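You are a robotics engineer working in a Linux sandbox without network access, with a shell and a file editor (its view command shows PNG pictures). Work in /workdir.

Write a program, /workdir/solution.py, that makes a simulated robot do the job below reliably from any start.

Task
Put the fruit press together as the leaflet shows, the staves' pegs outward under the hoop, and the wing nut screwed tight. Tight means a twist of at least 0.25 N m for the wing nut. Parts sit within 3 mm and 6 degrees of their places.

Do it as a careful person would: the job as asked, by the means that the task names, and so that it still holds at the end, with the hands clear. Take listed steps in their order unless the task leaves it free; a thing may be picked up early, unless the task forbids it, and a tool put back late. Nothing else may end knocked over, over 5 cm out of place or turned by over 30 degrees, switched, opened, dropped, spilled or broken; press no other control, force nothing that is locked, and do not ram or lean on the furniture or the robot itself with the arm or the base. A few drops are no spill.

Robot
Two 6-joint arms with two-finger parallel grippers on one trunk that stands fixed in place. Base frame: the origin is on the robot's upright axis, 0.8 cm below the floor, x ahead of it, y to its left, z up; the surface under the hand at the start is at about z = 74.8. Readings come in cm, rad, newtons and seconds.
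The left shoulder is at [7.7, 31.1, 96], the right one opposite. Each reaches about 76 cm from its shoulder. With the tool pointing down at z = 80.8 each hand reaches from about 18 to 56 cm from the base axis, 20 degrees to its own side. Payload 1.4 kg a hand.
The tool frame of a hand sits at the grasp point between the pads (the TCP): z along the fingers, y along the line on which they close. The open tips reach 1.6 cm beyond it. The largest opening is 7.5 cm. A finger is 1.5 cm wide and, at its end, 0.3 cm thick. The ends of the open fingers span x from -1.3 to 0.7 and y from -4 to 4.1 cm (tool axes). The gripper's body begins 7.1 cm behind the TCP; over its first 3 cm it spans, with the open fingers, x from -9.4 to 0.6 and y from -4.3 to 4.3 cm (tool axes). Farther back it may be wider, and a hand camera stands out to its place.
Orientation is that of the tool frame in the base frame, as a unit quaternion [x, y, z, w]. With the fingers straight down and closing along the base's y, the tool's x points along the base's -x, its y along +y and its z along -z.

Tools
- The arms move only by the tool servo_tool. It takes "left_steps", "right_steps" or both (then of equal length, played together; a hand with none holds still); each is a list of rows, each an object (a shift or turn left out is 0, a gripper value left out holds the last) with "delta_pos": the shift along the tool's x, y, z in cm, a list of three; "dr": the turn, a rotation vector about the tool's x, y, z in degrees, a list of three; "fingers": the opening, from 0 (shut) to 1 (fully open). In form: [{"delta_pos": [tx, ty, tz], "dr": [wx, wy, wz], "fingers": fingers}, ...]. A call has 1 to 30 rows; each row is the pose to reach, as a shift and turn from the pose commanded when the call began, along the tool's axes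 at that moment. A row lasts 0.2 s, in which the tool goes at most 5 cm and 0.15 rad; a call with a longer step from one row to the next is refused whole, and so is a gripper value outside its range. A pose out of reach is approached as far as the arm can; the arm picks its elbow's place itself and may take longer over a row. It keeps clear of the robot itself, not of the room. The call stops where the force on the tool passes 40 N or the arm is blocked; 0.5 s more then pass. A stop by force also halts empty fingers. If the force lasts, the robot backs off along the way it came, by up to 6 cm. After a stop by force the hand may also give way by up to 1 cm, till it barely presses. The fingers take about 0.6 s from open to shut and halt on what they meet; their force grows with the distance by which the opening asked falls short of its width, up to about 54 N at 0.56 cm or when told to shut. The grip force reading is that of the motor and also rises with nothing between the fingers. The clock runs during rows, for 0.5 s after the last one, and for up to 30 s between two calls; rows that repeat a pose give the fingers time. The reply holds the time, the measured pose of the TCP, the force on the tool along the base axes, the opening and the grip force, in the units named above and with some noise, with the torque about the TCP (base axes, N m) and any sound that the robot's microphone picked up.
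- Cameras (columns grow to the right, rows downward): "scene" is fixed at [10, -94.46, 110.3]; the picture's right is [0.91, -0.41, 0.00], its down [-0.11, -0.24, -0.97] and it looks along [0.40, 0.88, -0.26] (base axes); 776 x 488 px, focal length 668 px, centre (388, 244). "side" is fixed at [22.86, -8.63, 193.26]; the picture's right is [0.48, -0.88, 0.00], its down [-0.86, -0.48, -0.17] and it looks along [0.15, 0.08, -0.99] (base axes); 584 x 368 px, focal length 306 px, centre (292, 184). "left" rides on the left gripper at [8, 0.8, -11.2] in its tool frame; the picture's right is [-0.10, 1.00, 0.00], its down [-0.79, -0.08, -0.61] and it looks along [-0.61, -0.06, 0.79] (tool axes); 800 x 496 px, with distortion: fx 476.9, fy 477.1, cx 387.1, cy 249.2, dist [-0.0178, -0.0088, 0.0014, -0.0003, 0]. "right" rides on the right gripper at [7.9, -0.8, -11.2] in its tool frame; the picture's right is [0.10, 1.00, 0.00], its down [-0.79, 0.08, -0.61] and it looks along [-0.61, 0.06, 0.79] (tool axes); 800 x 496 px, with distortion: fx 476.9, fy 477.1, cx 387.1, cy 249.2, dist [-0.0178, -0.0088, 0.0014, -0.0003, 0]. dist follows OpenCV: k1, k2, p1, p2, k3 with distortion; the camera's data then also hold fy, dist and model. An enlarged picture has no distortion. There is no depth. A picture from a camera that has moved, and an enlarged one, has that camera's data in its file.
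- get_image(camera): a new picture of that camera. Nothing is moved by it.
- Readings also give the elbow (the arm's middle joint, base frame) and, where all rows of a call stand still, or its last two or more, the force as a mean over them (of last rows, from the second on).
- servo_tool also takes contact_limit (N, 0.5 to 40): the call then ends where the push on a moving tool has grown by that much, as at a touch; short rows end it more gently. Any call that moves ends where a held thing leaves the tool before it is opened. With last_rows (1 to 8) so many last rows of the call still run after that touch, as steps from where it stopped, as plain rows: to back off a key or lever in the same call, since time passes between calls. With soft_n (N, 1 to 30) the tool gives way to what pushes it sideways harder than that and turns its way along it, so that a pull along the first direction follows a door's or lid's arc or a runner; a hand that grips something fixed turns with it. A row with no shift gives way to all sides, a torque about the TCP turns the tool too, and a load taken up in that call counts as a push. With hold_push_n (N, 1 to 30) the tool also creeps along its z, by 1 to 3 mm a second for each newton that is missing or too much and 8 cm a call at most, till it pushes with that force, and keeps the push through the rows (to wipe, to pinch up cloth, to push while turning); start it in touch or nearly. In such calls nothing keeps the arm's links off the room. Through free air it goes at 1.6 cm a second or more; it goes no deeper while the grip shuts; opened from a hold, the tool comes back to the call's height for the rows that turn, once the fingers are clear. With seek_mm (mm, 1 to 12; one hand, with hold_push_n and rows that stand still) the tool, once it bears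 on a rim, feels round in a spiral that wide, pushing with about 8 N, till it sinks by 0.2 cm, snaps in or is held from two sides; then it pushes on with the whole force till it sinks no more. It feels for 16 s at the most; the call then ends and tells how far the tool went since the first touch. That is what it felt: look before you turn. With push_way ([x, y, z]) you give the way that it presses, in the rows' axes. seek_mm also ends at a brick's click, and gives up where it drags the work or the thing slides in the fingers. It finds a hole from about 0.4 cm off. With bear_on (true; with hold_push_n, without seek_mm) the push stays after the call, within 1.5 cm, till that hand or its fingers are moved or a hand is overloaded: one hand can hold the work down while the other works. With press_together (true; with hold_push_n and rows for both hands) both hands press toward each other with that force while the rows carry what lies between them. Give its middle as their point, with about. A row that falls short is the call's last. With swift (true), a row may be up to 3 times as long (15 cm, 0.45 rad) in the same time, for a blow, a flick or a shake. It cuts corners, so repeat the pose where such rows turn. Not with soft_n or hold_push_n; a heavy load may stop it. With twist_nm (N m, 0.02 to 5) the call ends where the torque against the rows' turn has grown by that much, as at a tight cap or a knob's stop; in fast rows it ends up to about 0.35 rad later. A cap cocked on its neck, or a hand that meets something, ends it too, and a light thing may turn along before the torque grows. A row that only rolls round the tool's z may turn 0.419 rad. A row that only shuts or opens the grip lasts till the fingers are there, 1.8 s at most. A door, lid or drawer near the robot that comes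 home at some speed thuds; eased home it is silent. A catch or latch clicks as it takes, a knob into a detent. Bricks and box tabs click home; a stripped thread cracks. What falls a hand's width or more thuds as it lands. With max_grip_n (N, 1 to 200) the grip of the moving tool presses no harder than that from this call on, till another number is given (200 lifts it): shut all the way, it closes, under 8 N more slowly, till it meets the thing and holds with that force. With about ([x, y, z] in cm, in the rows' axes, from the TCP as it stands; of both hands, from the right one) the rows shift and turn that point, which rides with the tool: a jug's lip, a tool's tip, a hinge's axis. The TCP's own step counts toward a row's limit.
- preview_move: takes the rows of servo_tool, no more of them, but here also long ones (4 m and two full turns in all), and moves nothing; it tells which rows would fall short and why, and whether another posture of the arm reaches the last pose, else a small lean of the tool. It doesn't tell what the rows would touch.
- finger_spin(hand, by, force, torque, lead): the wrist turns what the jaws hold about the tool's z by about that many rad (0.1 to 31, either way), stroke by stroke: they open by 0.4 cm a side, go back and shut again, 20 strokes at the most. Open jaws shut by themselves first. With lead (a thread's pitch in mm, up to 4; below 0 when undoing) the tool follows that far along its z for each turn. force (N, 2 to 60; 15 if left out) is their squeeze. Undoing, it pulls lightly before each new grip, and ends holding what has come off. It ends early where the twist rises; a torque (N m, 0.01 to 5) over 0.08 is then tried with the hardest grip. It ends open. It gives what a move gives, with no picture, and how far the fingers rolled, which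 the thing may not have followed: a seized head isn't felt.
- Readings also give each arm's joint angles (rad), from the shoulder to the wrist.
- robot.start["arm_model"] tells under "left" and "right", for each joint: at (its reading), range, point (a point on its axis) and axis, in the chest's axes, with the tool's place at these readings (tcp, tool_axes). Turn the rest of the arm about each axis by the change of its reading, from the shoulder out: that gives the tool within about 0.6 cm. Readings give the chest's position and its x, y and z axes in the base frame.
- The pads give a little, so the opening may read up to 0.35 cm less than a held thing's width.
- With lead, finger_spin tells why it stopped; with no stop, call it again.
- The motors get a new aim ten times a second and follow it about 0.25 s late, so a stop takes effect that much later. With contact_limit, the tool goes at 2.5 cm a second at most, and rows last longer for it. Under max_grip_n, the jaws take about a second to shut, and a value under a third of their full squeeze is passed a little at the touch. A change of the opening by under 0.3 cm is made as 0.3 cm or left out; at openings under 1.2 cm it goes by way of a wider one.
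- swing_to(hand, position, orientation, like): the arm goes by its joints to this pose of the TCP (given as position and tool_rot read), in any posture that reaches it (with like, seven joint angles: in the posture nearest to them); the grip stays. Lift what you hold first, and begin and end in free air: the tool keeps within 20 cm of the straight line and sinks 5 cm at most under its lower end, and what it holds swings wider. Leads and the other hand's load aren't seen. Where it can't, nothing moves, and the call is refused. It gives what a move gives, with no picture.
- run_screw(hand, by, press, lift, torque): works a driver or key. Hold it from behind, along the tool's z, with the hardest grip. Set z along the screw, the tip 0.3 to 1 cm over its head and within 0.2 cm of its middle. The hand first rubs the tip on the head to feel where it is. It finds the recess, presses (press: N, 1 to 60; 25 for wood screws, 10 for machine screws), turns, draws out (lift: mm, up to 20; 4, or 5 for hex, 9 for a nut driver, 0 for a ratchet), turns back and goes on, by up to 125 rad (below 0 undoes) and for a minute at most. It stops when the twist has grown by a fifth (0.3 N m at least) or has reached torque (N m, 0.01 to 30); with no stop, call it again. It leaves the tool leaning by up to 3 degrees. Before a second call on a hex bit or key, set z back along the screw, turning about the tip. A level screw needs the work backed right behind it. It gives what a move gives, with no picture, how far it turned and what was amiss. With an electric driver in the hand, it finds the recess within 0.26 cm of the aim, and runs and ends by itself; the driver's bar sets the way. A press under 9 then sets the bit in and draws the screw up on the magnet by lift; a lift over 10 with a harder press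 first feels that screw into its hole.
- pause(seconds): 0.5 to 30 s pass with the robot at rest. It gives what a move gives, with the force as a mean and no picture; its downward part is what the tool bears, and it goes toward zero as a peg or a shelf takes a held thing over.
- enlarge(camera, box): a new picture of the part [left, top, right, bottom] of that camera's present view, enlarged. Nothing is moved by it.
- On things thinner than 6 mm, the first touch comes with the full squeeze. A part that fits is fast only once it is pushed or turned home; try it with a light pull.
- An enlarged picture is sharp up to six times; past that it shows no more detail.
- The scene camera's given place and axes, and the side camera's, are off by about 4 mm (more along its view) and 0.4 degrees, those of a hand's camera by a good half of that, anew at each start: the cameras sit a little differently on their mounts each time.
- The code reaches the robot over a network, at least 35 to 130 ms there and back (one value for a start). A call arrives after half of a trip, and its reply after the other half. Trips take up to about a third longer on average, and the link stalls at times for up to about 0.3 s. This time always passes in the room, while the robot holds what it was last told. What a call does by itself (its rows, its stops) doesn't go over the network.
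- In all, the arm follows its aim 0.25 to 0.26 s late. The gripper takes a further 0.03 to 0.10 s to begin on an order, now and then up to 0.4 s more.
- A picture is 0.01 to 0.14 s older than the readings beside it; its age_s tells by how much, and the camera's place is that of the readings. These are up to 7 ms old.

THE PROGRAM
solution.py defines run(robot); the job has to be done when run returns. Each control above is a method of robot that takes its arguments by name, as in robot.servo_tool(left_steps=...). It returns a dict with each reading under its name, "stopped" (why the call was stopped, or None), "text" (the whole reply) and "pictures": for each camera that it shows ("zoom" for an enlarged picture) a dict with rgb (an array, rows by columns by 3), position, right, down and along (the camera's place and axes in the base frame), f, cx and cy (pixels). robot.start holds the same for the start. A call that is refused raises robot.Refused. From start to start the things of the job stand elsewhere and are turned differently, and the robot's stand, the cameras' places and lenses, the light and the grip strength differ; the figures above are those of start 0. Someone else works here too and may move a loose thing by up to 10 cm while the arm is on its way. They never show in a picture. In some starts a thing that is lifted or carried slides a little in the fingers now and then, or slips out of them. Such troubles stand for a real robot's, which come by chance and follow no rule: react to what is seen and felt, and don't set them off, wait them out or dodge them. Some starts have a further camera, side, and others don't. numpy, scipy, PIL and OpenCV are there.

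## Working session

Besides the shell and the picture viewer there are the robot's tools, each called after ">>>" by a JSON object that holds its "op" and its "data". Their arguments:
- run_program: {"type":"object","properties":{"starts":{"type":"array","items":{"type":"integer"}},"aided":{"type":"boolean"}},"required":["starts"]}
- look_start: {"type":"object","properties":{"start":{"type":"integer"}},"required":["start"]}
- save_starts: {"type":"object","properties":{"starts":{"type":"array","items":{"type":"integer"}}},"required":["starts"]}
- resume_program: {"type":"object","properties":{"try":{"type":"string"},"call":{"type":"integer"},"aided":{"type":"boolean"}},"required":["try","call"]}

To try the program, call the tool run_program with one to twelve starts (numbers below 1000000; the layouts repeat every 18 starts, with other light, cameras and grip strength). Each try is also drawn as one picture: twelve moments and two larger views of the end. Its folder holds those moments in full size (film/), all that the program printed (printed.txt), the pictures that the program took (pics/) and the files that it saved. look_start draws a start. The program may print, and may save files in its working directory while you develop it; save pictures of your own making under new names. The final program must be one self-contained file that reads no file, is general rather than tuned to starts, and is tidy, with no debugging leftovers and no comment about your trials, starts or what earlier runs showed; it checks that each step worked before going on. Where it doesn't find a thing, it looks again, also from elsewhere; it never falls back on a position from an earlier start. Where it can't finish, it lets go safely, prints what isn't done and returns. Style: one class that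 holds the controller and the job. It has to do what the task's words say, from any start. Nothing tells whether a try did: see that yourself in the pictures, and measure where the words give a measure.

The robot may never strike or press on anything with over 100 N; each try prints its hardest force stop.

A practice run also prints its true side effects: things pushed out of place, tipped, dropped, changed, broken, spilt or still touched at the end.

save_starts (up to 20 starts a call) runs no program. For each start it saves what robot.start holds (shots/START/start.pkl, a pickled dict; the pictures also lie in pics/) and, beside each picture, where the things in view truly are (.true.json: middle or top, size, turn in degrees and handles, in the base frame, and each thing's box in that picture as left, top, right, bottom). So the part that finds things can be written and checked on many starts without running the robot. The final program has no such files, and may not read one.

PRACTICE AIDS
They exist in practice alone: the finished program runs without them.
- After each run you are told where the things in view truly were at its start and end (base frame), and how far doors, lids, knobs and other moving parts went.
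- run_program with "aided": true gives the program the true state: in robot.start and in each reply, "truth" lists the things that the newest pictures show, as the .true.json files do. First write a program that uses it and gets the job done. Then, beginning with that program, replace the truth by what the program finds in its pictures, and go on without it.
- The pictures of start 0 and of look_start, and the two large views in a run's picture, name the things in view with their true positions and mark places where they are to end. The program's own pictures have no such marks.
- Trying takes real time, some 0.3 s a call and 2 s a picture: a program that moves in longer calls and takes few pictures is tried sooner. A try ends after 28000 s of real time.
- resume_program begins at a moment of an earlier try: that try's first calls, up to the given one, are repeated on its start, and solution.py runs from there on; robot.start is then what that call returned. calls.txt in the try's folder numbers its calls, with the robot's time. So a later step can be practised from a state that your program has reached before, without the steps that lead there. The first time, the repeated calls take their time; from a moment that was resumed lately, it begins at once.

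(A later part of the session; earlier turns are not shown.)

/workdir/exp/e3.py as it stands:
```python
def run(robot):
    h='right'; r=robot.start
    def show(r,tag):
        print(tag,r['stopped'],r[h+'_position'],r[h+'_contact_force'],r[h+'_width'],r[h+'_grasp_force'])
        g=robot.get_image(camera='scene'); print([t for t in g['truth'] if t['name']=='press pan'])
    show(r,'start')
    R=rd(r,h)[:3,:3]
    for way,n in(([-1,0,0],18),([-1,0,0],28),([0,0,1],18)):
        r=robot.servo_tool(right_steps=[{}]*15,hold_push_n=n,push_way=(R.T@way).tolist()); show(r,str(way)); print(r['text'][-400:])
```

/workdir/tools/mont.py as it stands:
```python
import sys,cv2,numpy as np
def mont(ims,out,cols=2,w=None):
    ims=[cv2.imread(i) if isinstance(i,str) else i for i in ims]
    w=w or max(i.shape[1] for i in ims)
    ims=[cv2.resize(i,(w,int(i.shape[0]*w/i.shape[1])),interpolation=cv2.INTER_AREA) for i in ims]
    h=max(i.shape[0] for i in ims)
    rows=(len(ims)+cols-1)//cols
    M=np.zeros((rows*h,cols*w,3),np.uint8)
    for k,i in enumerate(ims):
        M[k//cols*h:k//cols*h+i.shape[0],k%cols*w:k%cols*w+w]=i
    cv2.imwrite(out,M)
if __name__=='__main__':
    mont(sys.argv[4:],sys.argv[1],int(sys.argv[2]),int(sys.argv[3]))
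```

>>> {"op": "resume_program", "data": {"try": "005_start10", "call": 174, "aided": true}}

```text
start 10: the program ran to its end; ended at 182 s after 7 calls; force stops 0; side effects: pr pan is still touched; picture: runs/006_start10/film.png
truly, at the start (base frame, cm): press pan middle [34.2, -2.6, 81.0], turned -177.0 degrees; oak stave middle [28.2, 44.9, 78.5], turned 176.0 degrees; oak stave middle [45.2, 44.3, 78.5], turned 104.0 degrees; oak stave middle [47.4, 5.9, 78.5], turned -52.0 degrees; oak stave middle [24.1, 24.8, 78.5], turned 8.0 degrees; oak stave middle [37.5, 49.9, 78.5], turned 98.0 degrees; oak stave middle [60.2, 7.3, 78.5], turned -53.0 degrees; oak stave middle [25.1, 37.5, 78.5], turned 72.0 degrees; oak stave middle [21.2, 30.1, 78.5], turned -128.0 degrees; steel hoop middle [50.9, 22.8, 74.3], turned -102.0 degrees; half plate middle [33.8, -28.8, 75.3], turned -33.0 degrees; beech block middle [54.9, -15.3, 75.5], turned -20.0 degrees; half plate middle [33.5, -42.5, 75.3], turned -40.0 degrees; beech block middle [54.5, -5.8, 75.5], turned -53.0 degrees; drilled block middle [41.0, -18.5, 75.3], turned 19.0 degrees; iron disc middle [52.6, -30.8, 74.1], turned -91.0 degrees
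truly, at the end (base frame, cm): press pan middle [34.2, -2.6, 81.0], turned -177.0 degrees; oak stave middle [28.2, 44.9, 78.5], turned 176.0 degrees; oak stave middle [45.2, 44.3, 78.5], turned 104.0 degrees; oak stave middle [47.4, 5.9, 78.5], turned -52.0 degrees; oak stave middle [24.1, 24.8, 78.5], turned 8.0 degrees; oak stave middle [37.5, 49.9, 78.5], turned 98.0 degrees; oak stave middle [60.2, 7.3, 78.5], turned -53.0 degrees; oak stave middle [25.1, 37.5, 78.5], turned 72.0 degrees; oak stave middle [21.2, 30.1, 78.5], turned -128.0 degrees; steel hoop middle [50.9, 22.8, 74.3], turned -102.0 degrees; half plate middle [33.8, -28.8, 75.3], turned -33.0 degrees; beech block middle [54.9, -15.3, 75.5], turned -20.0 degrees; half plate middle [33.5, -42.5, 75.3], turned -40.0 degrees; beech block middle [54.5, -5.8, 75.5], turned -53.0 degrees; drilled block middle [41.0, -18.5, 75.3], turned 19.0 degrees; iron disc middle [52.6, -30.8, 74.1], turned -91.0 degrees
start None [24.03, -2.57, 78.06] [-1.2, 0.8, 5.7] 0.54 57.2
[{'name': 'press pan', 'centre': [34.2, -2.6, 81.0], 'size': [19.2, 21.8, 15.0], 'yaw': -177.0, 'tilt': 0, 'foot_top_z': [73.5, 88.5]}]
[-1, 0, 0] None [23.35, -2.13, 78.1] [9.6, 4.1, 7.5] 0.61 57.3
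[{'name': 'press pan', 'centre': [34.2, -2.6, 81.0], 'size': [19.2, 21.8, 15.0], 'yaw': -177.0, 'tilt': 0, 'foot_top_z': [73.5, 88.5]}]
 angles: [1.103, 0.567, 0.0, 1.936, 0.593, 1.63, -0.447]
right_elbow: [13.29, -15.49, 118.3]
right hand out of reach, approached as far as the arm can: row 8 (row 8: the arm would meet the robot's body; short by 0.0 cm and 0.0 rad)
right joints allow a turn about the tool's z of: [2.618, 0.0]
chest position: [0.01, -0.01, 96.0]
chest axes: [[1.0, 0.0, -0.0001], [0.0, 1.0, 0.0], [0.0001, 0.0, 1.0]]
[-1, 0, 0] None [23.35, -2.13, 78.1] [9.4, 3.7, 7.9] 0.61 56.9
[{'name': 'press pan', 'centre': [34.2, -2.6, 81.0], 'size': [19.2, 21.8, 15.0], 'yaw': -177.0, 'tilt': 0, 'foot_top_z': [73.5, 88.5]}]
angles: [1.103, 0.567, 0.0, 1.936, 0.593, 1.632, -0.447]
right_elbow: [13.29, -15.49, 118.3]
right hand out of reach, approached as far as the arm can: row 1 (row 1: the arm would meet the robot's body; short by 0.0 cm and 0.0 rad)
right joints allow a turn about the tool's z of: [2.618, 0.0]
chest position: [0.01, -0.01, 96.0]
chest axes: [[1.0, 0.0, -0.0001], [0.0, 1.0, 0.0], [0.0001, 0.0, 1.0]]
[0, 0, 1] None [23.3, -2.19, 78.15] [10.5, 4.0, 4.2] 0.61 57.1
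[{'name': 'press pan', 'centre': [34.2, -2.6, 81.0], 'size': [19.2, 21.8, 15.0], 'yaw': -177.0, 'tilt': 0, 'foot_top_z': [73.5, 88.5]}]
angles: [1.103, 0.567, 0.0, 1.936, 0.599, 1.632, -0.447]
right_elbow: [13.3, -15.59, 118.31]
right hand out of reach, approached as far as the arm can: row 2 (row 2: the arm would meet the robot's body; short by 0.0 cm and 0.0 rad)
right joints allow a turn about the tool's z of: [2.618, 0.0]
chest position: [0.01, -0.01, 96.0]
chest axes: [[1.0, 0.0, -0.0002], [0.0, 1.0, 0.0], [0.0002, 0.0, 1.0]]
```

```bash
cd /workdir; sed -i 's/for way,n in.*/for way,n in(([1,0,0],16),([1,0,0],26),([0,0,1],20)):/; s/; print(r\[.text.\]\[-400:\])//' exp/e3.py; cat exp/base.py exp/e3.py > solution.py
```

```text
(no output)
```

>>> {"op": "resume_program", "data": {"try": "005_start10", "call": 174, "aided": true}}

```text
start 10: the program ran to its end; ended at 189 s after 7 calls; force stops 0; side effects: pr pan is still touched; picture: runs/007_start10/film.png
truly, at the start (base frame, cm): press pan middle [34.2, -2.6, 81.0], turned -177.0 degrees; oak stave middle [28.2, 44.9, 78.5], turned 176.0 degrees; oak stave middle [45.2, 44.3, 78.5], turned 104.0 degrees; oak stave middle [47.4, 5.9, 78.5], turned -52.0 degrees; oak stave middle [24.1, 24.8, 78.5], turned 8.0 degrees; oak stave middle [37.5, 49.9, 78.5], turned 98.0 degrees; oak stave middle [60.2, 7.3, 78.5], turned -53.0 degrees; oak stave middle [25.1, 37.5, 78.5], turned 72.0 degrees; oak stave middle [21.2, 30.1, 78.5], turned -128.0 degrees; steel hoop middle [50.9, 22.8, 74.3], turned -102.0 degrees; half plate middle [33.8, -28.8, 75.3], turned -33.0 degrees; beech block middle [54.9, -15.3, 75.5], turned -20.0 degrees; half plate middle [33.5, -42.5, 75.3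], turned -40.0 degrees; beech block middle [54.5, -5.8, 75.5], turned -53.0 degrees; drilled block middle [41.0, -18.5, 75.3], turned 19.0 degrees; iron disc middle [52.6, -30.8, 74.1], turned -91.0 degrees
truly, at the end (base frame, cm): press pan middle [41.4, -2.9, 82.0], turned -177.0 degrees; oak stave middle [28.2, 44.9, 78.5], turned 176.0 degrees; oak stave middle [45.2, 44.3, 78.5], turned 104.0 degrees; oak stave middle [47.4, 5.9, 78.5], turned -52.0 degrees; oak stave middle [24.1, 24.8, 78.5], turned 8.0 degrees; oak stave middle [37.5, 49.9, 78.5], turned 98.0 degrees; oak stave middle [60.2, 7.3, 78.5], turned -53.0 degrees; oak stave middle [25.1, 37.5, 78.5], turned 72.0 degrees; oak stave middle [21.2, 30.1, 78.5], turned -128.0 degrees; steel hoop middle [50.9, 22.8, 74.3], turned -102.0 degrees; half plate middle [33.8, -28.8, 75.3], turned -33.0 degrees; beech block middle [54.9, -15.3, 75.5], turned -20.0 degrees; half plate middle [33.5, -42.5, 75.3], turned -40.0 degrees; beech block middle [54.5, -5.8, 75.5], turned -53.0 degrees; drilled block middle [41.0, -18.5, 75.3], turned 19.0 degrees; iron disc middle [52.6, -30.8, 74.1], turned -91.0 degrees
start None [24.03, -2.57, 78.06] [-1.2, 0.8, 5.7] 0.54 57.2
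[{'name': 'press pan', 'centre': [34.2, -2.6, 81.0], 'size': [19.2, 21.8, 15.0], 'yaw': -177.0, 'tilt': 0, 'foot_top_z': [73.5, 88.5]}]
[1, 0, 0] None [24.53, -2.92, 77.95] [-15.7, -2.9, 5.3] 0.67 57.3
[{'name': 'press pan', 'centre': [34.2, -2.6, 81.0], 'size': [19.2, 21.8, 15.0], 'yaw': -177.0, 'tilt': 0, 'foot_top_z': [73.5, 88.5]}]
[1, 0, 0] None [27.64, -3.31, 77.97] [-19.3, -2.0, 4.5] 0.7 56.5
[{'name': 'press pan', 'centre': [36.9, -2.9, 81.0], 'size': [19.2, 21.8, 15.0], 'yaw': -177.0, 'tilt': 0, 'foot_top_z': [73.5, 88.5]}]
[0, 0, 1] None [31.44, -3.24, 81.57] [-6.5, 0.2, -9.5] 0.51 57.0
[{'name': 'press pan', 'centre': [41.4, -2.9, 82.0], 'size': [19.2, 21.8, 15.0], 'yaw': -177.0, 'tilt': 11, 'foot_top_z': [72.8, 91.3]}]
```

```bash
cd /workdir; python3 tools/mont.py tmp/a.jpg 3 640 $(ls runs/005_start4/pics/*right.png | sed -n '3p;9p;15p') $(ls runs/005_start4/pics/*left.png | sed -n '3p;9p;15p')  $(ls runs/005_start9/pics/*right.png | sed -n '5p;12p') $(ls runs/005_start9/pics/*left.png | sed -n '20p')
```

```text
(no output)
```

View /workdir/tmp/a.jpg

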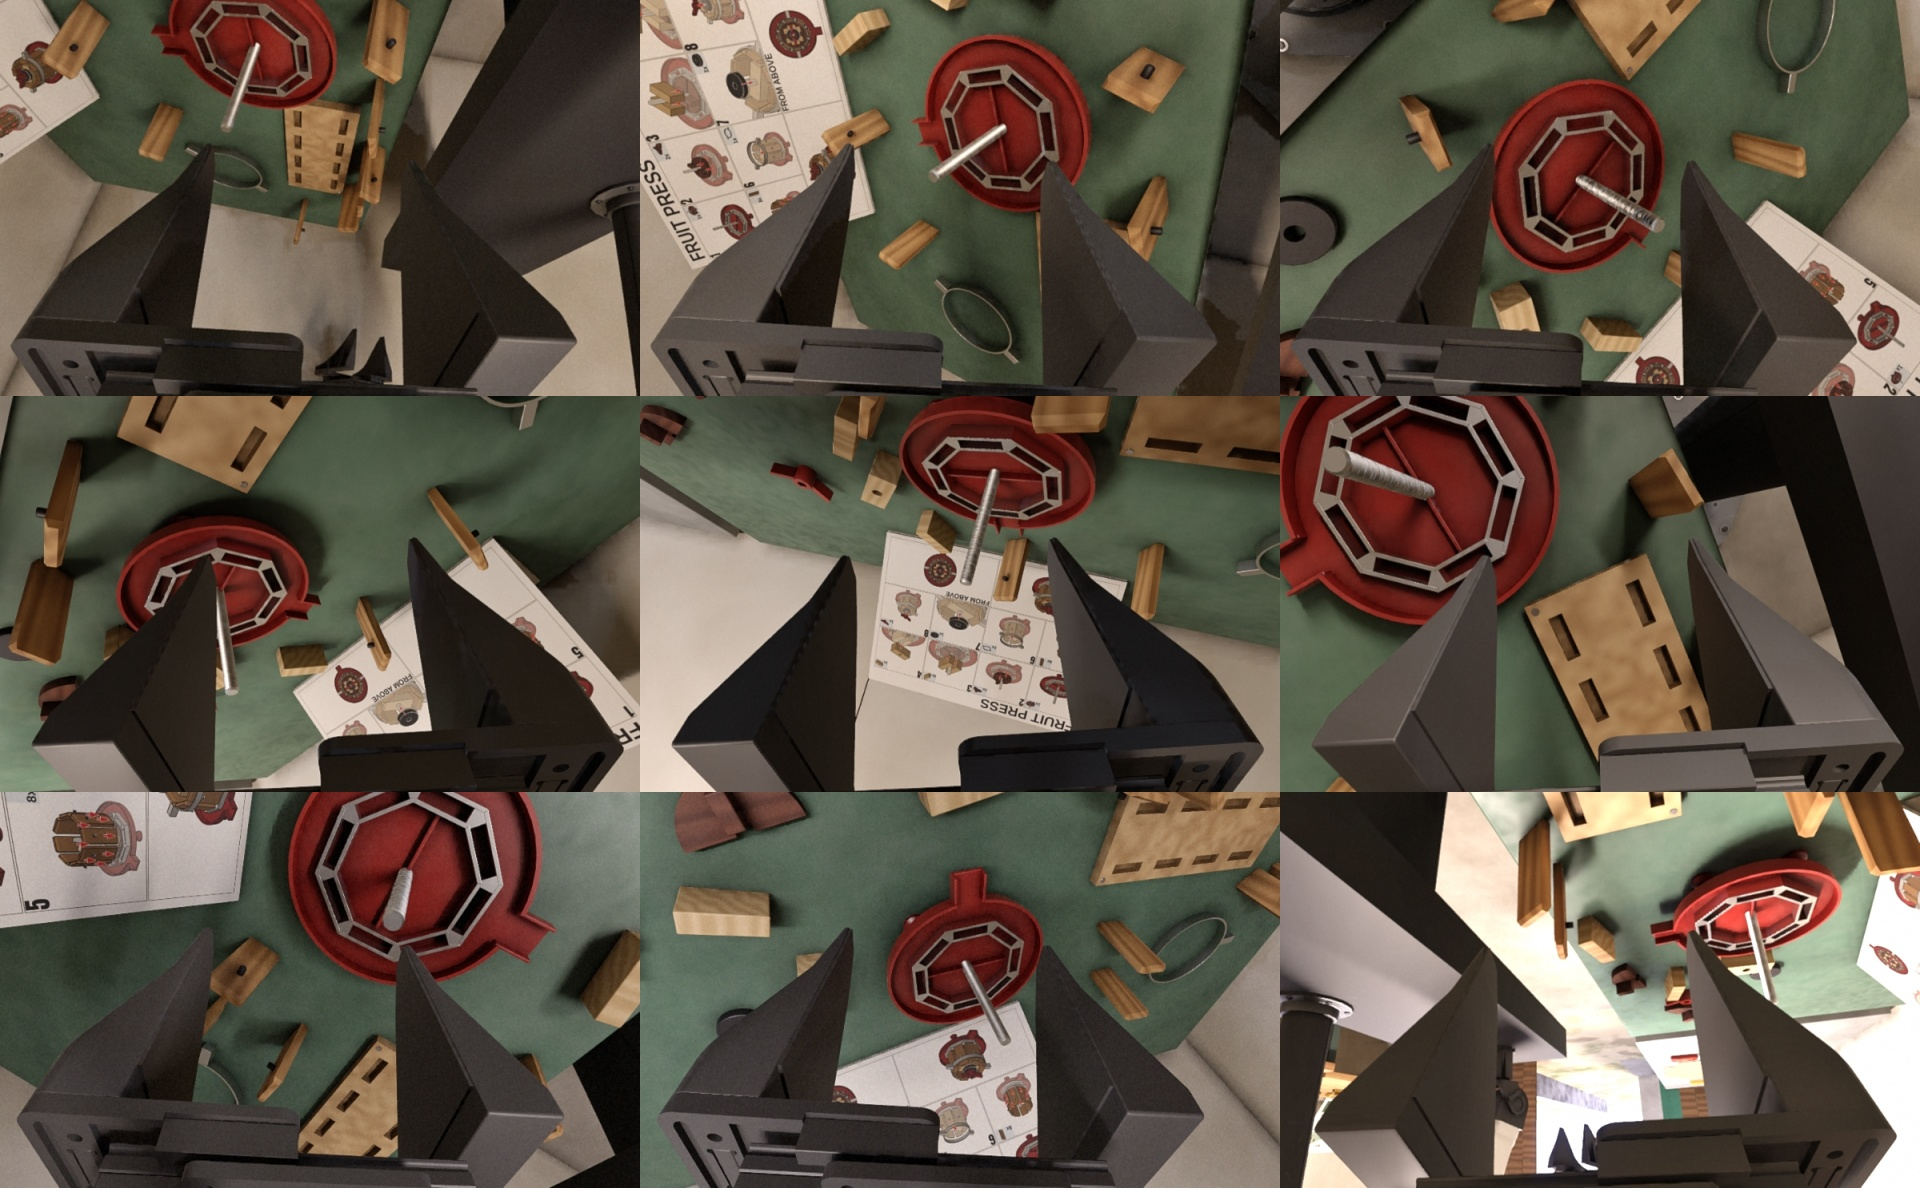

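```bash
cd /workdir; cat > src/a_head.py <<'E'
"""Assembles the fruit press as its leaflet shows.

Lengths are in cm, angles in rad, and poses are 4 x 4 matrices in the base frame.
The parts are known by their shapes, whose edges are fitted to the pictures.
"""
import itertools
from types import SimpleNamespace

import cv2
import numpy as np
from scipy import ndimage
from scipy.spatial import ConvexHull, cKDTree
from scipy.spatial.transform import Rotation

HANDS = ("left", "right")
UP = np.array([0.0, 0.0, 1.0])
DEG = np.pi / 180


# ---------------------------------------------------------------- poses

def unit(v):
    v = np.asarray(v, float)
    return v / (np.linalg.norm(v, axis=-1, keepdims=True) + 1e-12)


def rot(vector):
    return cv2.Rodrigues(np.asarray(vector, float))[0]


def rotvec(matrix):
    return Rotation.from_matrix(matrix).as_rotvec()


def pose(position=(0, 0, 0), rotation=np.eye(3)):
    result = np.eye(4)
    result[:3, :3], result[:3, 3] = rotation, position
    return result


def turn(angle, axis=UP):
    return pose(rotation=rot(np.multiply(axis, angle)))


def inverse(frame):
    return pose(-frame[:3, :3].T @ frame[:3, 3], frame[:3, :3].T)


def apply(frame, points):
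    return np.asarray(points, float) @ frame[:3, :3].T + frame[:3, 3]


def raised(frame, height):
    return pose(UP * height) @ frame


def nudged(frame, step):
    """The frame shifted by step[:3] and turned about its own origin by step[3:]."""
    return pose(frame[:3, 3] + step[:3], rot(step[3:]) @ frame[:3, :3])


def difference(frame, origin):
    """The step that nudges origin onto frame."""
    return np.r_[frame[:3, 3] - origin[:3, 3], rotvec(frame[:3, :3] @ origin[:3, :3].T)]


def apart(first, second):
    """Distance and angle between two poses."""
    step = difference(first, second)
    return np.linalg.norm(step[:3]), np.linalg.norm(step[3:])


def heading(vector):
    return np.arctan2(vector[1], vector[0])


E
cat > src/b_mesh.py <<'E'
# ---------------------------------------------------------------- shapes

TABLE, RED, STEEL, MIRROR, OAK, BEECH, DARKWOOD, BLACK, PAPER = range(9)


def loft(rings, stuff, closed=False, top=None):
    """A solid through a row of outlines: its corners, faces and the faces' materials."""
    rings = np.asarray(rings, float)
    count, size = rings.shape[:2]
    index = np.arange(count * size).reshape(count, size)
    faces = [[index[i, j], index[i, (j + 1) % size],
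              index[(i + 1) % count, (j + 1) % size], index[(i + 1) % count, j]]
             for i in range(count if closed else count - 1) for j in range(size)]
    if not closed:
        faces += [list(index[0, ::-1]), list(index[-1])]
    corners = rings.reshape(-1, 3)
    if sum(area_vector(corners[face]) @ corners[face[0]] for face in faces) < 0:
        faces = [face[::-1] for face in faces]
    stuffs = [stuff] * (len(faces) - 1) + [stuff if top is None else top]
    return corners, faces, stuffs


def area_vector(outline):
    return np.cross(outline, np.roll(outline, -1, axis=0)).sum(0) / 2


def prism(outline, low, high, stuff, top=None):
    return loft([[(x, y, z) for x, y in outline] for z in (low, high)], stuff, top=top)


def box(xs, ys, zs, stuff, top=None):
    outline = [(xs[0], ys[0]), (xs[1], ys[0]), (xs[1], ys[1]), (xs[0], ys[1])]
    return prism(outline, *zs, stuff, top)


def lathe(profile, sides, stuff, hollow=False):
    angles = np.arange(sides) * 2 * np.pi / sides
    return loft([[(r * np.cos(a), r * np.sin(a), z) for a in angles] for r, z in profile],
                stuff, closed=hollow)


def placed(frame, solid):
    return (apply(frame, solid[0]),) + solid[1:]


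def make_shape(solids, spacing=0.25):
    """Joins solids into a mesh, with points along its edges for the fitting."""
    corners, faces, stuffs = [], [], []
    for points, polygons, materials in solids:
        faces += [np.array(polygon) + len(corners) for polygon in polygons]
        corners += list(points)
        stuffs += materials
    corners = np.array(corners)
    normals = unit([area_vector(corners[face]) for face in faces])
    sides = {}
    for k, face in enumerate(faces):
        for a, b in zip(face, np.roll(face, -1)):
            sides.setdefault((min(a, b), max(a, b)), []).append(k)
    ends, sides = corners[np.array(list(sides))], np.array(list(sides.values()))
    spans = ends[:, 1] - ends[:, 0]
    counts = np.round(np.linalg.norm(spans, axis=1) / spacing).astype(int)
    edge = np.repeat(np.arange(len(ends)), counts)
    along = np.concatenate([(np.arange(n) + 0.5) / max(n, 1) for n in counts])
    return SimpleNamespace(
        corners=corners, faces=faces, normals=normals, stuffs=np.array(stuffs),
        anchors=corners[[face[0] for face in faces]],
        points=ends[edge, 0] + along[:, None] * spans[edge],
        ends=ends, edge=edge, along=along,  # DEV
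        ways=unit(spans)[edge], sides=normals[sides[edge]])


E
cat > src/d_vision.py <<'E'
# ---------------------------------------------------------------- pictures

# Per material: brightness, redness and blueness against the table's (logarithms), and their spread.
LOOKS = np.array([
    [[-0.1, 0.00, 0.00], [0.55, 0.12, 0.12]],
    [[-0.6, 1.25, 0.10], [0.55, 0.35, 0.22]],
    [[0.2, 0.42, 0.05], [0.50, 0.16, 0.14]],
    [[-0.4, 0.50, 0.10], [0.90, 0.45, 0.22]],
    [[-0.1, 0.66, -0.40], [0.60, 0.16, 0.22]],
    [[0.2, 0.48, -0.20], [0.60, 0.14, 0.18]],
    [[-0.6, 0.68, 0.00], [0.50, 0.18, 0.16]],
    [[-0.8, 0.33, 0.15], [0.55, 0.14, 0.14]],
    [[0.5, 0.36, 0.12], [0.60, 0.16, 0.16]]], np.float32)


def likeness(colours, stuff):
    """How well colours suit a material, from 0 to 1."""
    mean, spread = LOOKS[stuff, 0], LOOKS[stuff, 1]
    return np.exp(-0.5 * (((colours - mean) / spread) ** 2).sum(-1))


def make_view(picture):
    """A picture without distortion, with its colours taken against the table's."""
    rgb = np.ascontiguousarray(picture["rgb"])
    f, centre = picture["f"], np.array([picture["cx"], picture["cy"]]) - 0.5
    if picture.get("dist") is not None:
        lens = np.array([[f, 0, centre[0]], [0, picture.get("fy", f), centre[1]], [0, 0, 1]])
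        ideal = np.array([[f, 0, centre[0]], [0, f, centre[1]], [0, 0, 1]])
        maps = cv2.initUndistortRectifyMap(lens, np.array(picture["dist"], float), None, ideal,
                                           rgb.shape[1::-1], cv2.CV_32FC1)
        rgb = cv2.remap(rgb, *maps, cv2.INTER_CUBIC, borderMode=cv2.BORDER_REPLICATE)
    smooth = cv2.GaussianBlur(rgb.astype(np.float32), (0, 0), 0.7)
    red, green, blue = cv2.split(np.log(smooth + 8))
    colours = cv2.merge([(red + green + blue) / 3, red - green, blue - green])
    axes = np.array([picture[key] for key in ("right", "down", "along")], float).T
    return SimpleNamespace(smooth=smooth, colours=colours, f=f, centre=centre, size=rgb.shape[:2],
                           pose=pose(picture["position"], Rotation.from_matrix(axes).as_matrix()))


def table_colour(view):
    """The colour of the green table top in a view, or None where too little of it shows."""
    colours = view.colours[::4, ::4].reshape(-1, 3)
    green = -colours[:, 1] - 0.7 * colours[:, 2]
    chosen = (green > max(0.17, 0.6 * np.percentile(green, 97))) & (colours[:, 1] < 0)
    return np.median(colours[chosen], axis=0) if chosen.mean() > 0.04 else None


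def project(view, points):
    """Pixels and depths of points."""
    local = (np.asarray(points, float) - view.pose[:3, 3]) @ view.pose[:3, :3]
    return view.centre + view.f * local[..., :2] / np.maximum(local[..., 2:], 0.1), local[..., 2]


def inside(view, pixels, margin=0):
    return ((pixels >= margin) & (pixels <= np.array(view.size[::-1]) - 1 - margin)).all(-1)


def pick_pixels(image, pixels):
    columns = np.clip(np.rint(pixels[..., 0]), 0, image.shape[1] - 1).astype(int)
    rows = np.clip(np.rint(pixels[..., 1]), 0, image.shape[0] - 1).astype(int)
    return image[rows, columns]


def on_level(view, pixels, height):
    """Where the rays through pixels meet a level plane."""
    flat = (np.asarray(pixels, float) - view.centre) / view.f
    rays = np.concatenate([flat, np.ones_like(flat[..., :1])], -1) @ view.pose[:3, :3].T
    return view.pose[:3, 3] + rays * (height - view.pose[2, 3]) / np.minimum(rays[..., 2:], -1e-3)


def render(view, bodies):
    """Draws bodies: per pixel the nearness (1 / depth) and the face, per face what it is."""
    nearness = np.full(view.size, 1e-3, np.float32)
    face_at = np.zeros(view.size, np.int32)
    owners, stuffs, normals = [[-1]], [[TABLE]], [[UP]]
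    limit, first = np.array(view.size[::-1]), 1
    for number, body in enumerate(bodies):
        shape, frame = body.shape, inverse(view.pose) @ body.pose
        pixels, depths = project(view, apply(body.pose, shape.corners))
        if depths.max() < 1 or (pixels.max(0) < 0).any() or (pixels.min(0) > limit).any():
            continue
        facing = shape.normals @ frame[:3, :3].T
        offsets = (facing * apply(frame, shape.anchors)).sum(1)
        for k in np.flatnonzero(offsets < -1e-3):
            outline, depth = pixels[shape.faces[k]], depths[shape.faces[k]]
            left, top = np.maximum(outline.min(0), 0).astype(int)
            right, bottom = np.minimum(outline.max(0) + 2, limit).astype(int)
            if left >= right or top >= bottom or depth.min() < 0.5:
                continue
            mask = np.zeros((bottom - top, right - left), np.uint8)
            cv2.fillPoly(mask, [np.rint((outline - (left, top)) * 16).astype(np.int32)], 1, shift=4)
            a, b, c = facing[k] / offsets[k]
            plane = (a / view.f * (np.arange(left, right) - view.centre[0]) + c).astype(np.float32) \
                + (b / view.f * (np.arange(top, bottom) - view.centre[1])).astype(np.float32)[:, None]
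            plane = np.maximum(np.minimum(plane, 1 / float(depth.min())), 1 / float(depth.max()))
            window = np.s_[top:bottom, left:right]
            front = mask.view(bool) & (plane > nearness[window])
            np.copyto(nearness[window], plane, where=front)
            face_at[window][front] = first + k
        owners.append([number] * len(shape.faces))
        stuffs.append(shape.stuffs)
        normals.append(shape.normals @ body.pose[:3, :3].T)
        first += len(shape.faces)
    return SimpleNamespace(nearness=nearness, face_at=face_at, owners=np.concatenate(owners),
                           stuffs=np.concatenate(stuffs), normals=np.concatenate(normals))


def visible_edges(view, drawing, body, number):
    """Edge points of a body that should show: point, pixel, normal and the materials beside it."""
    shape = body.shape
    eye = apply(inverse(body.pose), view.pose[:3, 3])
    front = np.einsum("nij,nj->ni", shape.sides, eye - shape.points) > 0
    sharp = (shape.sides[:, 0] * shape.sides[:, 1]).sum(1) < 0.6
    chosen = np.flatnonzero((front[:, 0] != front[:, 1]) | (sharp & front.all(1)))
    points = shape.points[chosen]
    pixels, depths = project(view, apply(body.pose, points))
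    run = project(view, apply(body.pose, points + 0.01 * shape.ways[chosen]))[0] - pixels
    across = unit(run[:, ::-1] * (1, -1))
    keep = inside(view, pixels, 4) & (depths > 2)
    keep &= np.linalg.norm(run, axis=1) * depths / view.f > 0.002
    beside = pixels[:, None] + np.array([-1.6, 1.6, -4, 4])[:, None] * across[:, None]
    faces = pick_pixels(drawing.face_at, beside)
    gaps = 1 / pick_pixels(drawing.nearness, beside) - depths[:, None]
    own = drawing.owners[faces] == number
    slack = 0.05 + 2 * depths / view.f
    keep &= (gaps[:, :2].max(1) > -slack) & own[:, :2].any(1)
    keep &= ~(~own & (gaps < -0.6)).any(1)
    stuffs, normals = drawing.stuffs[faces[:, :2]], drawing.normals[faces[:, :2]]
    keep &= (stuffs[:, 0] != stuffs[:, 1]) | ((normals[:, 0] * normals[:, 1]).sum(1) < 0.85)
    return SimpleNamespace(points=points[keep], pixels=pixels[keep], across=across[keep],
                           index=chosen[keep],  # DEV
                           stuffs=stuffs[keep], own=own[keep, :2])


def find_steps(view, edges, reach):
    """Adds to each edge point the likeliest colour steps across it, within reach pixels."""
    offsets = np.arange(-reach - 3, reach + 4)
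    line = edges.pixels[:, None] + offsets[:, None] * edges.across[:, None]
    along = (edges.across[:, ::-1] * (1, -1))[:, None]

    def profile(image):
        return sum(cv2.remap(image, (line + k * along).astype(np.float32), None, cv2.INTER_LINEAR,
                             borderMode=cv2.BORDER_REPLICATE) for k in (-1.5, 0, 1.5)) / 3

    values, colours = profile(view.smooth), profile(view.colours)
    slope = np.linalg.norm(values[:, 2:] - values[:, :-2], axis=2)
    before, here, after = slope[:, 1:-3], slope[:, 2:-2], slope[:, 3:-1]
    contrast = here / (np.linalg.norm(values[:, 3:-3], axis=2) + 40)
    suits = [np.where(edges.own[:, [side]], 0.08, 0.25) + likeness(window, edges.stuffs[:, [side]])
             for side, window in enumerate((colours[:, 1:-5], colours[:, 5:-1]))]
    worth = contrast ** 2 / (contrast ** 2 + 0.08 ** 2) * np.minimum(suits[0] * suits[1] * 2, 1)
    worth *= (here >= before) & (here > after)
    place = offsets[3:-3] + 0.5 * (after - before) / np.maximum(2 * here - before - after, 1e-3)
    best = np.argsort(-worth, axis=1)[:, :4]
    edges.steps = np.take_along_axis(np.clip(place, -reach - 1, reach + 1), best, 1)
    edges.worth = np.take_along_axis(worth, best, 1)


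def edge_terms(view, body, edges, blur):
    """Misses (pixels), weights and slopes by the body's and the camera's pose, per edge point."""
    points = apply(body.pose, edges.points)
    pixels, depths = project(view, points)
    misses = edges.steps - ((pixels - edges.pixels) * edges.across).sum(1)[:, None]
    belief = edges.worth * np.exp(-0.5 * (misses / blur) ** 2)
    best = belief.argmax(1)[:, None]
    miss, belief = np.take_along_axis(misses, best, 1)[:, 0], belief.max(1)
    inward = -((pixels - view.centre) * edges.across).sum(1)
    push = (np.c_[view.f * edges.across, inward] / depths[:, None]) @ view.pose[:3, :3].T
    by_body = np.c_[push, np.cross(points - body.pose[:3, 3], push)]
    by_camera = -np.c_[push, np.cross(points - view.pose[:3, 3], push)]
    return miss, belief / (belief + 0.25) * 1.25, by_body, by_camera


E
cat > exp/shapes0.py <<'E'
def pan_shape(p):
    g=SimpleNamespace(**p)
    s=[lathe([(g.ro2,g.zb),(g.ro,g.zr),(g.ri,g.zr),(g.ri2,g.zf)],64,RED),
       lathe([(g.rs,g.zf),(g.rs,g.zs-.12),(g.rs-.12,g.zs)],16,STEEL),
       box((-g.ribl,g.ribl),(-g.ribw,g.ribw),(g.zf,g.ribz),RED),
       box((-g.spo,g.spo),(-g.spl,-9.3),(g.spb,g.spf),RED)]
    s+=[box((k*g.spi,k*g.spo),(-g.spl,-9.3),(g.spf,g.spt),RED) for k in(-1,1)]
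    for k in range(8):
        T=turn(k*np.pi/4)
        n=lambda x,y: tuple(apply(turn(np.pi/4),[x,y,0])[:2])
        s+=[placed(T,box(xs,(-g.sl,g.sl),(g.zf,g.zo),MIRROR,STEEL)) for xs in((g.a0,g.a1),(g.a2,g.a3))]
        t=np.tan(np.pi/8)
        s.append(placed(T,prism([(g.a0,g.sl),(g.a3,g.sl),(g.a3,g.a3*t),n(g.a3,-g.sl),n(g.a0,-g.sl)],g.zf,g.zo,MIRROR,STEEL)))
    return make_shape(s,.4)
def stave_shape(p):
    g=SimpleNamespace(**p)
    def ring(w,t,z,c,d):
        return [(w,t-d,z),(w-c,t,z),(c-w,t,z),(-w,t-d,z),(-w,d-t,z),(c-w,-t,z),(w-c,-t,z),(w,d-t,z)]
    return make_shape([loft([ring(g.w,g.t,-5,g.c,g.d),ring(g.w,g.t,g.zc,g.c,g.d),ring(g.wt,g.tt,g.zt,g.c*.8,g.d*.4)],OAK),
        placed(pose((0,0,g.pz),rot([-np.pi/2,0,0])),lathe([(g.pr,g.t),(g.pr,g.pl)],12,BLACK))])
def plate_shape(p):
    g=SimpleNamespace(**p)
    a0=np.arcsin(g.y0/g.r)
    out=[(g.r*np.cos(a),g.r*np.sin(a)) for a in np.linspace(a0,np.pi-a0,25)]+[(-g.nw,g.y0),(-g.nw,g.ny),(g.nw,g.ny),(g.nw,g.y0)]
    T=pose((0,-2.6,-1.8))
    return make_shape([placed(T,prism(out,0,g.h,DARKWOOD)),placed(T,box((-g.hw,g.hw),(g.hy0,g.hy1),(g.h,g.ht),DARKWOOD))])
def beech_shape(p):
    g=SimpleNamespace(**p); return make_shape([box((-g.x,g.x),(-g.y,g.y),(-2,g.z),BEECH)])
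def drilled_shape(p):
    g=SimpleNamespace(**p)
    out=[(g.r*np.cos(a),g.r*np.sin(a)) for a in np.linspace(np.pi/2,-np.pi/2,11)]+[(0,-g.y),(g.x,-g.y),(g.x,g.y),(0,g.y)]
    return make_shape([placed(turn(a),prism(out,-1.8,g.z,BEECH)) for a in(0,np.pi)])
def disc_shape(p):
    g=SimpleNamespace(**p); return make_shape([lathe([(g.ri,-.6),(g.r,-.6),(g.r,g.z-.1),(g.r-.1,g.z),(g.ri,g.z)],36,BLACK,True)],.2)
def hoop_shape(p):
    g=SimpleNamespace(**p); return make_shape([lathe([(g.ri,-.8),(g.r,-.8),(g.r,g.z),(g.ri,g.z)],64,MIRROR,True)]+[box((k*6.9,k*g.l),(-g.w,g.w),(g.z0,g.z1),MIRROR,STEEL) for k in(-1,1)],.35)
def nut_shape(p):
    g=SimpleNamespace(**p)
    wing=loft([[(g.x0,y,g.b0),(g.x1,y,g.b1),(g.x2,y,g.t1),(g.x0,y,g.t0)] for y in(-g.w,g.w)],RED)
    return make_shape([lathe([(g.ri,-1),(g.r,-1),(g.r,g.z-.2),(g.r-.2,g.z),(g.ri,g.z)],24,RED,True),wing,placed(turn(np.pi),wing)],.2)
def rack_shape(p):
    g=SimpleNamespace(**p)
    ys=[-g.y,-g.sy-g.sw,-g.sy+g.sw,g.sy-g.sw,g.sy+g.sw,g.y]
    xs=[-g.x]+[g.px*k+s*g.sl for k in(-1.5,-.5,.5,1.5) for s in(-1,1)]+[g.x]
    s=[box((-g.x,g.x),ys[i:i+2],(0,g.h),OAK) for i in(0,2,4)]+[box(xs[j:j+2],ys[i:i+2],(0,g.h),OAK) for i in(1,3) for j in range(0,10,2)]
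    return make_shape(s+[box((1-g.x,g.x-1),(1-g.y,g.y-1),(0,.4),OAK)],.5)
MAKERS=dict(pan=pan_shape,stave=stave_shape,plate=plate_shape,beech=beech_shape,drilled=drilled_shape,disc=disc_shape,hoop=hoop_shape,nut=nut_shape,rack=rack_shape)
PARAMS=dict(
 pan=dict(ro=9.6,ro2=9.4,ri=9.2,ri2=9.0,zb=2.4,zr=4.4,zf=3.0,rs=.6,zs=15.,ribl=4.6,ribw=.15,ribz=3.9,spo=1.6,spi=1.25,spl=12.2,spb=2.7,spf=3.1,spt=4.4,sl=2.0,zo=4.5,a0=5.1,a1=5.4,a2=6.65,a3=6.95),
 stave=dict(w=1.9,t=.5,c=.3,d=.25,zc=4.4,wt=1.6,tt=.2,zt=5.,pz=2.,pr=.35,pl=1.4),
 plate=dict(r=4.9,y0=.3,nw=.75,ny=.85,h=1.4,hw=.65,hy0=1.3,hy1=4.3,ht=3.6),
 beech=dict(x=1.1,y=3.5,z=2.), drilled=dict(x=4.,y=1.7,z=1.8,r=.75), disc=dict(r=2.7,ri=.7,z=.6),
 hoop=dict(r=7.,ri=6.7,z=.8,l=9.6,w=.6,z0=-.8,z1=.8),
 nut=dict(ri=.6,r=1.45,z=1.2,x0=1.2,x1=4.5,x2=4.5,b0=-.5,b1=.6,t0=1.,t1=2.,w=.5),
 rack=dict(x=13.,y=6.5,h=1.8,sy=4.,sw=.65,sl=2.05,px=6.2))
KIND={'press pan':'pan','oak stave':'stave','steel hoop':'hoop','half plate':'plate','beech block':'beech','drilled block':'drilled','iron disc':'disc'}
E
cat > tools/lib.py <<'E'
import sys,os,pickle,json,time
sys.path.insert(0,'/workdir/tools')
for f in('a_head','b_mesh','d_vision'): exec(open(f'/workdir/src/{f}.py').read())
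exec(open('/workdir/exp/shapes0.py').read())
from mont import mont
np.set_printoptions(precision=3,suppress=True,linewidth=200)
def overlay(view,bodies,scale=1):
    im=cv2.cvtColor(np.clip(view.smooth,0,255).astype(np.uint8),cv2.COLOR_RGB2BGR)
    im=cv2.resize(im,None,fx=scale,fy=scale,interpolation=cv2.INTER_CUBIC)
    d=render(view,bodies)
    for k,b in enumerate(bodies):
        e=visible_edges(view,d,b,k)
        for p in e.pixels: cv2.circle(im,tuple(np.rint(((p+.5)*scale-.5)*16).astype(int)),12,(255,255,0),-1,cv2.LINE_AA,4)
    return im
def truth_bodies(T,S):
    B=[]
    for t in T:
        k=KIND[t['name']]; P=pose(t['centre'])@turn(t['yaw']*DEG)
        if k=='pan': P=P@pose((0,1.3,-7.5))
        B.append(SimpleNamespace(kind=k,shape=S[k],pose=P,prior=P.copy()))
    return B
E
cat > tmp/t.py <<'E'
from lib import *
S={k:MAKERS[k](PARAMS[k]) for k in MAKERS}
st,log=pickle.load(open('runs/005_start10/log.pkl','rb'))
B=truth_bodies(st['truth'],S)
ims=[]
for i in(0,1,4,6,18,40):
    v=make_view(list(log[i][1]['pictures'].values())[0]); t=time.time(); ims.append(overlay(v,B)); print(time.time()-t,table_colour(v))
mont(ims,'tmp/a.jpg',2,776)
E
export PYTHONPATH=tools; python3 tmp/t.py
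```

```text
Traceback (most recent call last):
  File "/workdir/tmp/t.py", line 1, in <module>
    from lib import *
  File "/workdir/tools/lib.py", line 3, in <module>
    for f in('a_head','b_mesh','d_vision'): exec(open(f'/workdir/src/{f}.py').read())
                                            ~~~~^^^^^^^^^^^^^^^^^^^^^^^^^^^^^^^^^^^^^
  File "<string>", line 9, in <module>
ModuleNotFoundError: No module named 'cv2'
```

View /workdir/tmp/a.jpg

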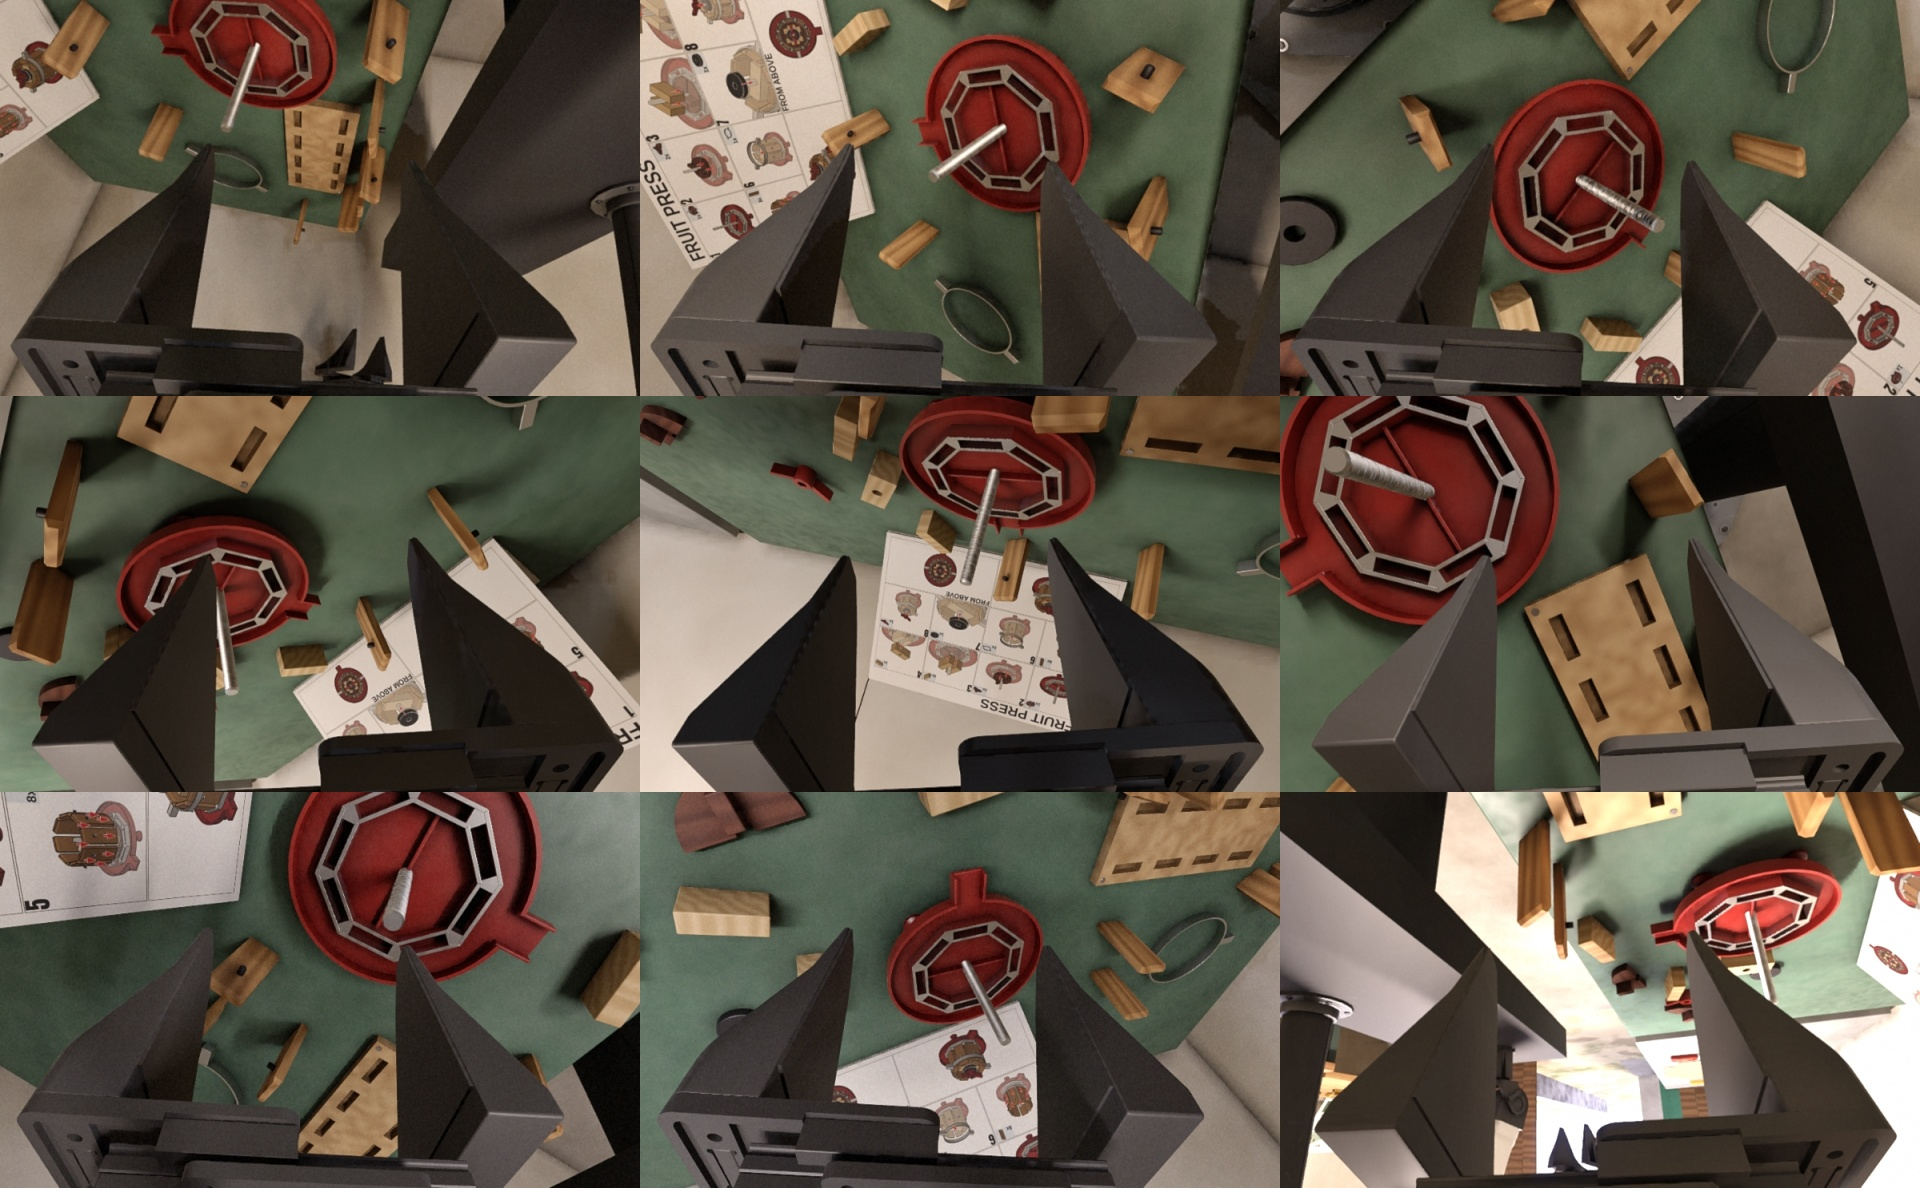

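```bash
cd /workdir; echo $PYTHONPATH; cat > py <<'E'
#!/bin/bash
export PYTHONPATH=$PYTHONPATH:/workdir/tools OMP_NUM_THREADS=1 OPENBLAS_NUM_THREADS=1
rm -f /workdir/tmp/a.jpg
exec python3 "$@"
E
chmod +x py; ./py tmp/t.py
```

```text
0.03155684471130371 [ 4.65  -0.155 -0.22 ]
0.021980762481689453 [ 4.526 -0.144 -0.226]
0.0193636417388916 [ 4.679 -0.153 -0.206]
0.008401155471801758 [ 4.551 -0.181 -0.216]
0.037520647048950195 [ 4.564 -0.191 -0.188]
0.03838920593261719 [ 4.605 -0.165 -0.197]
```

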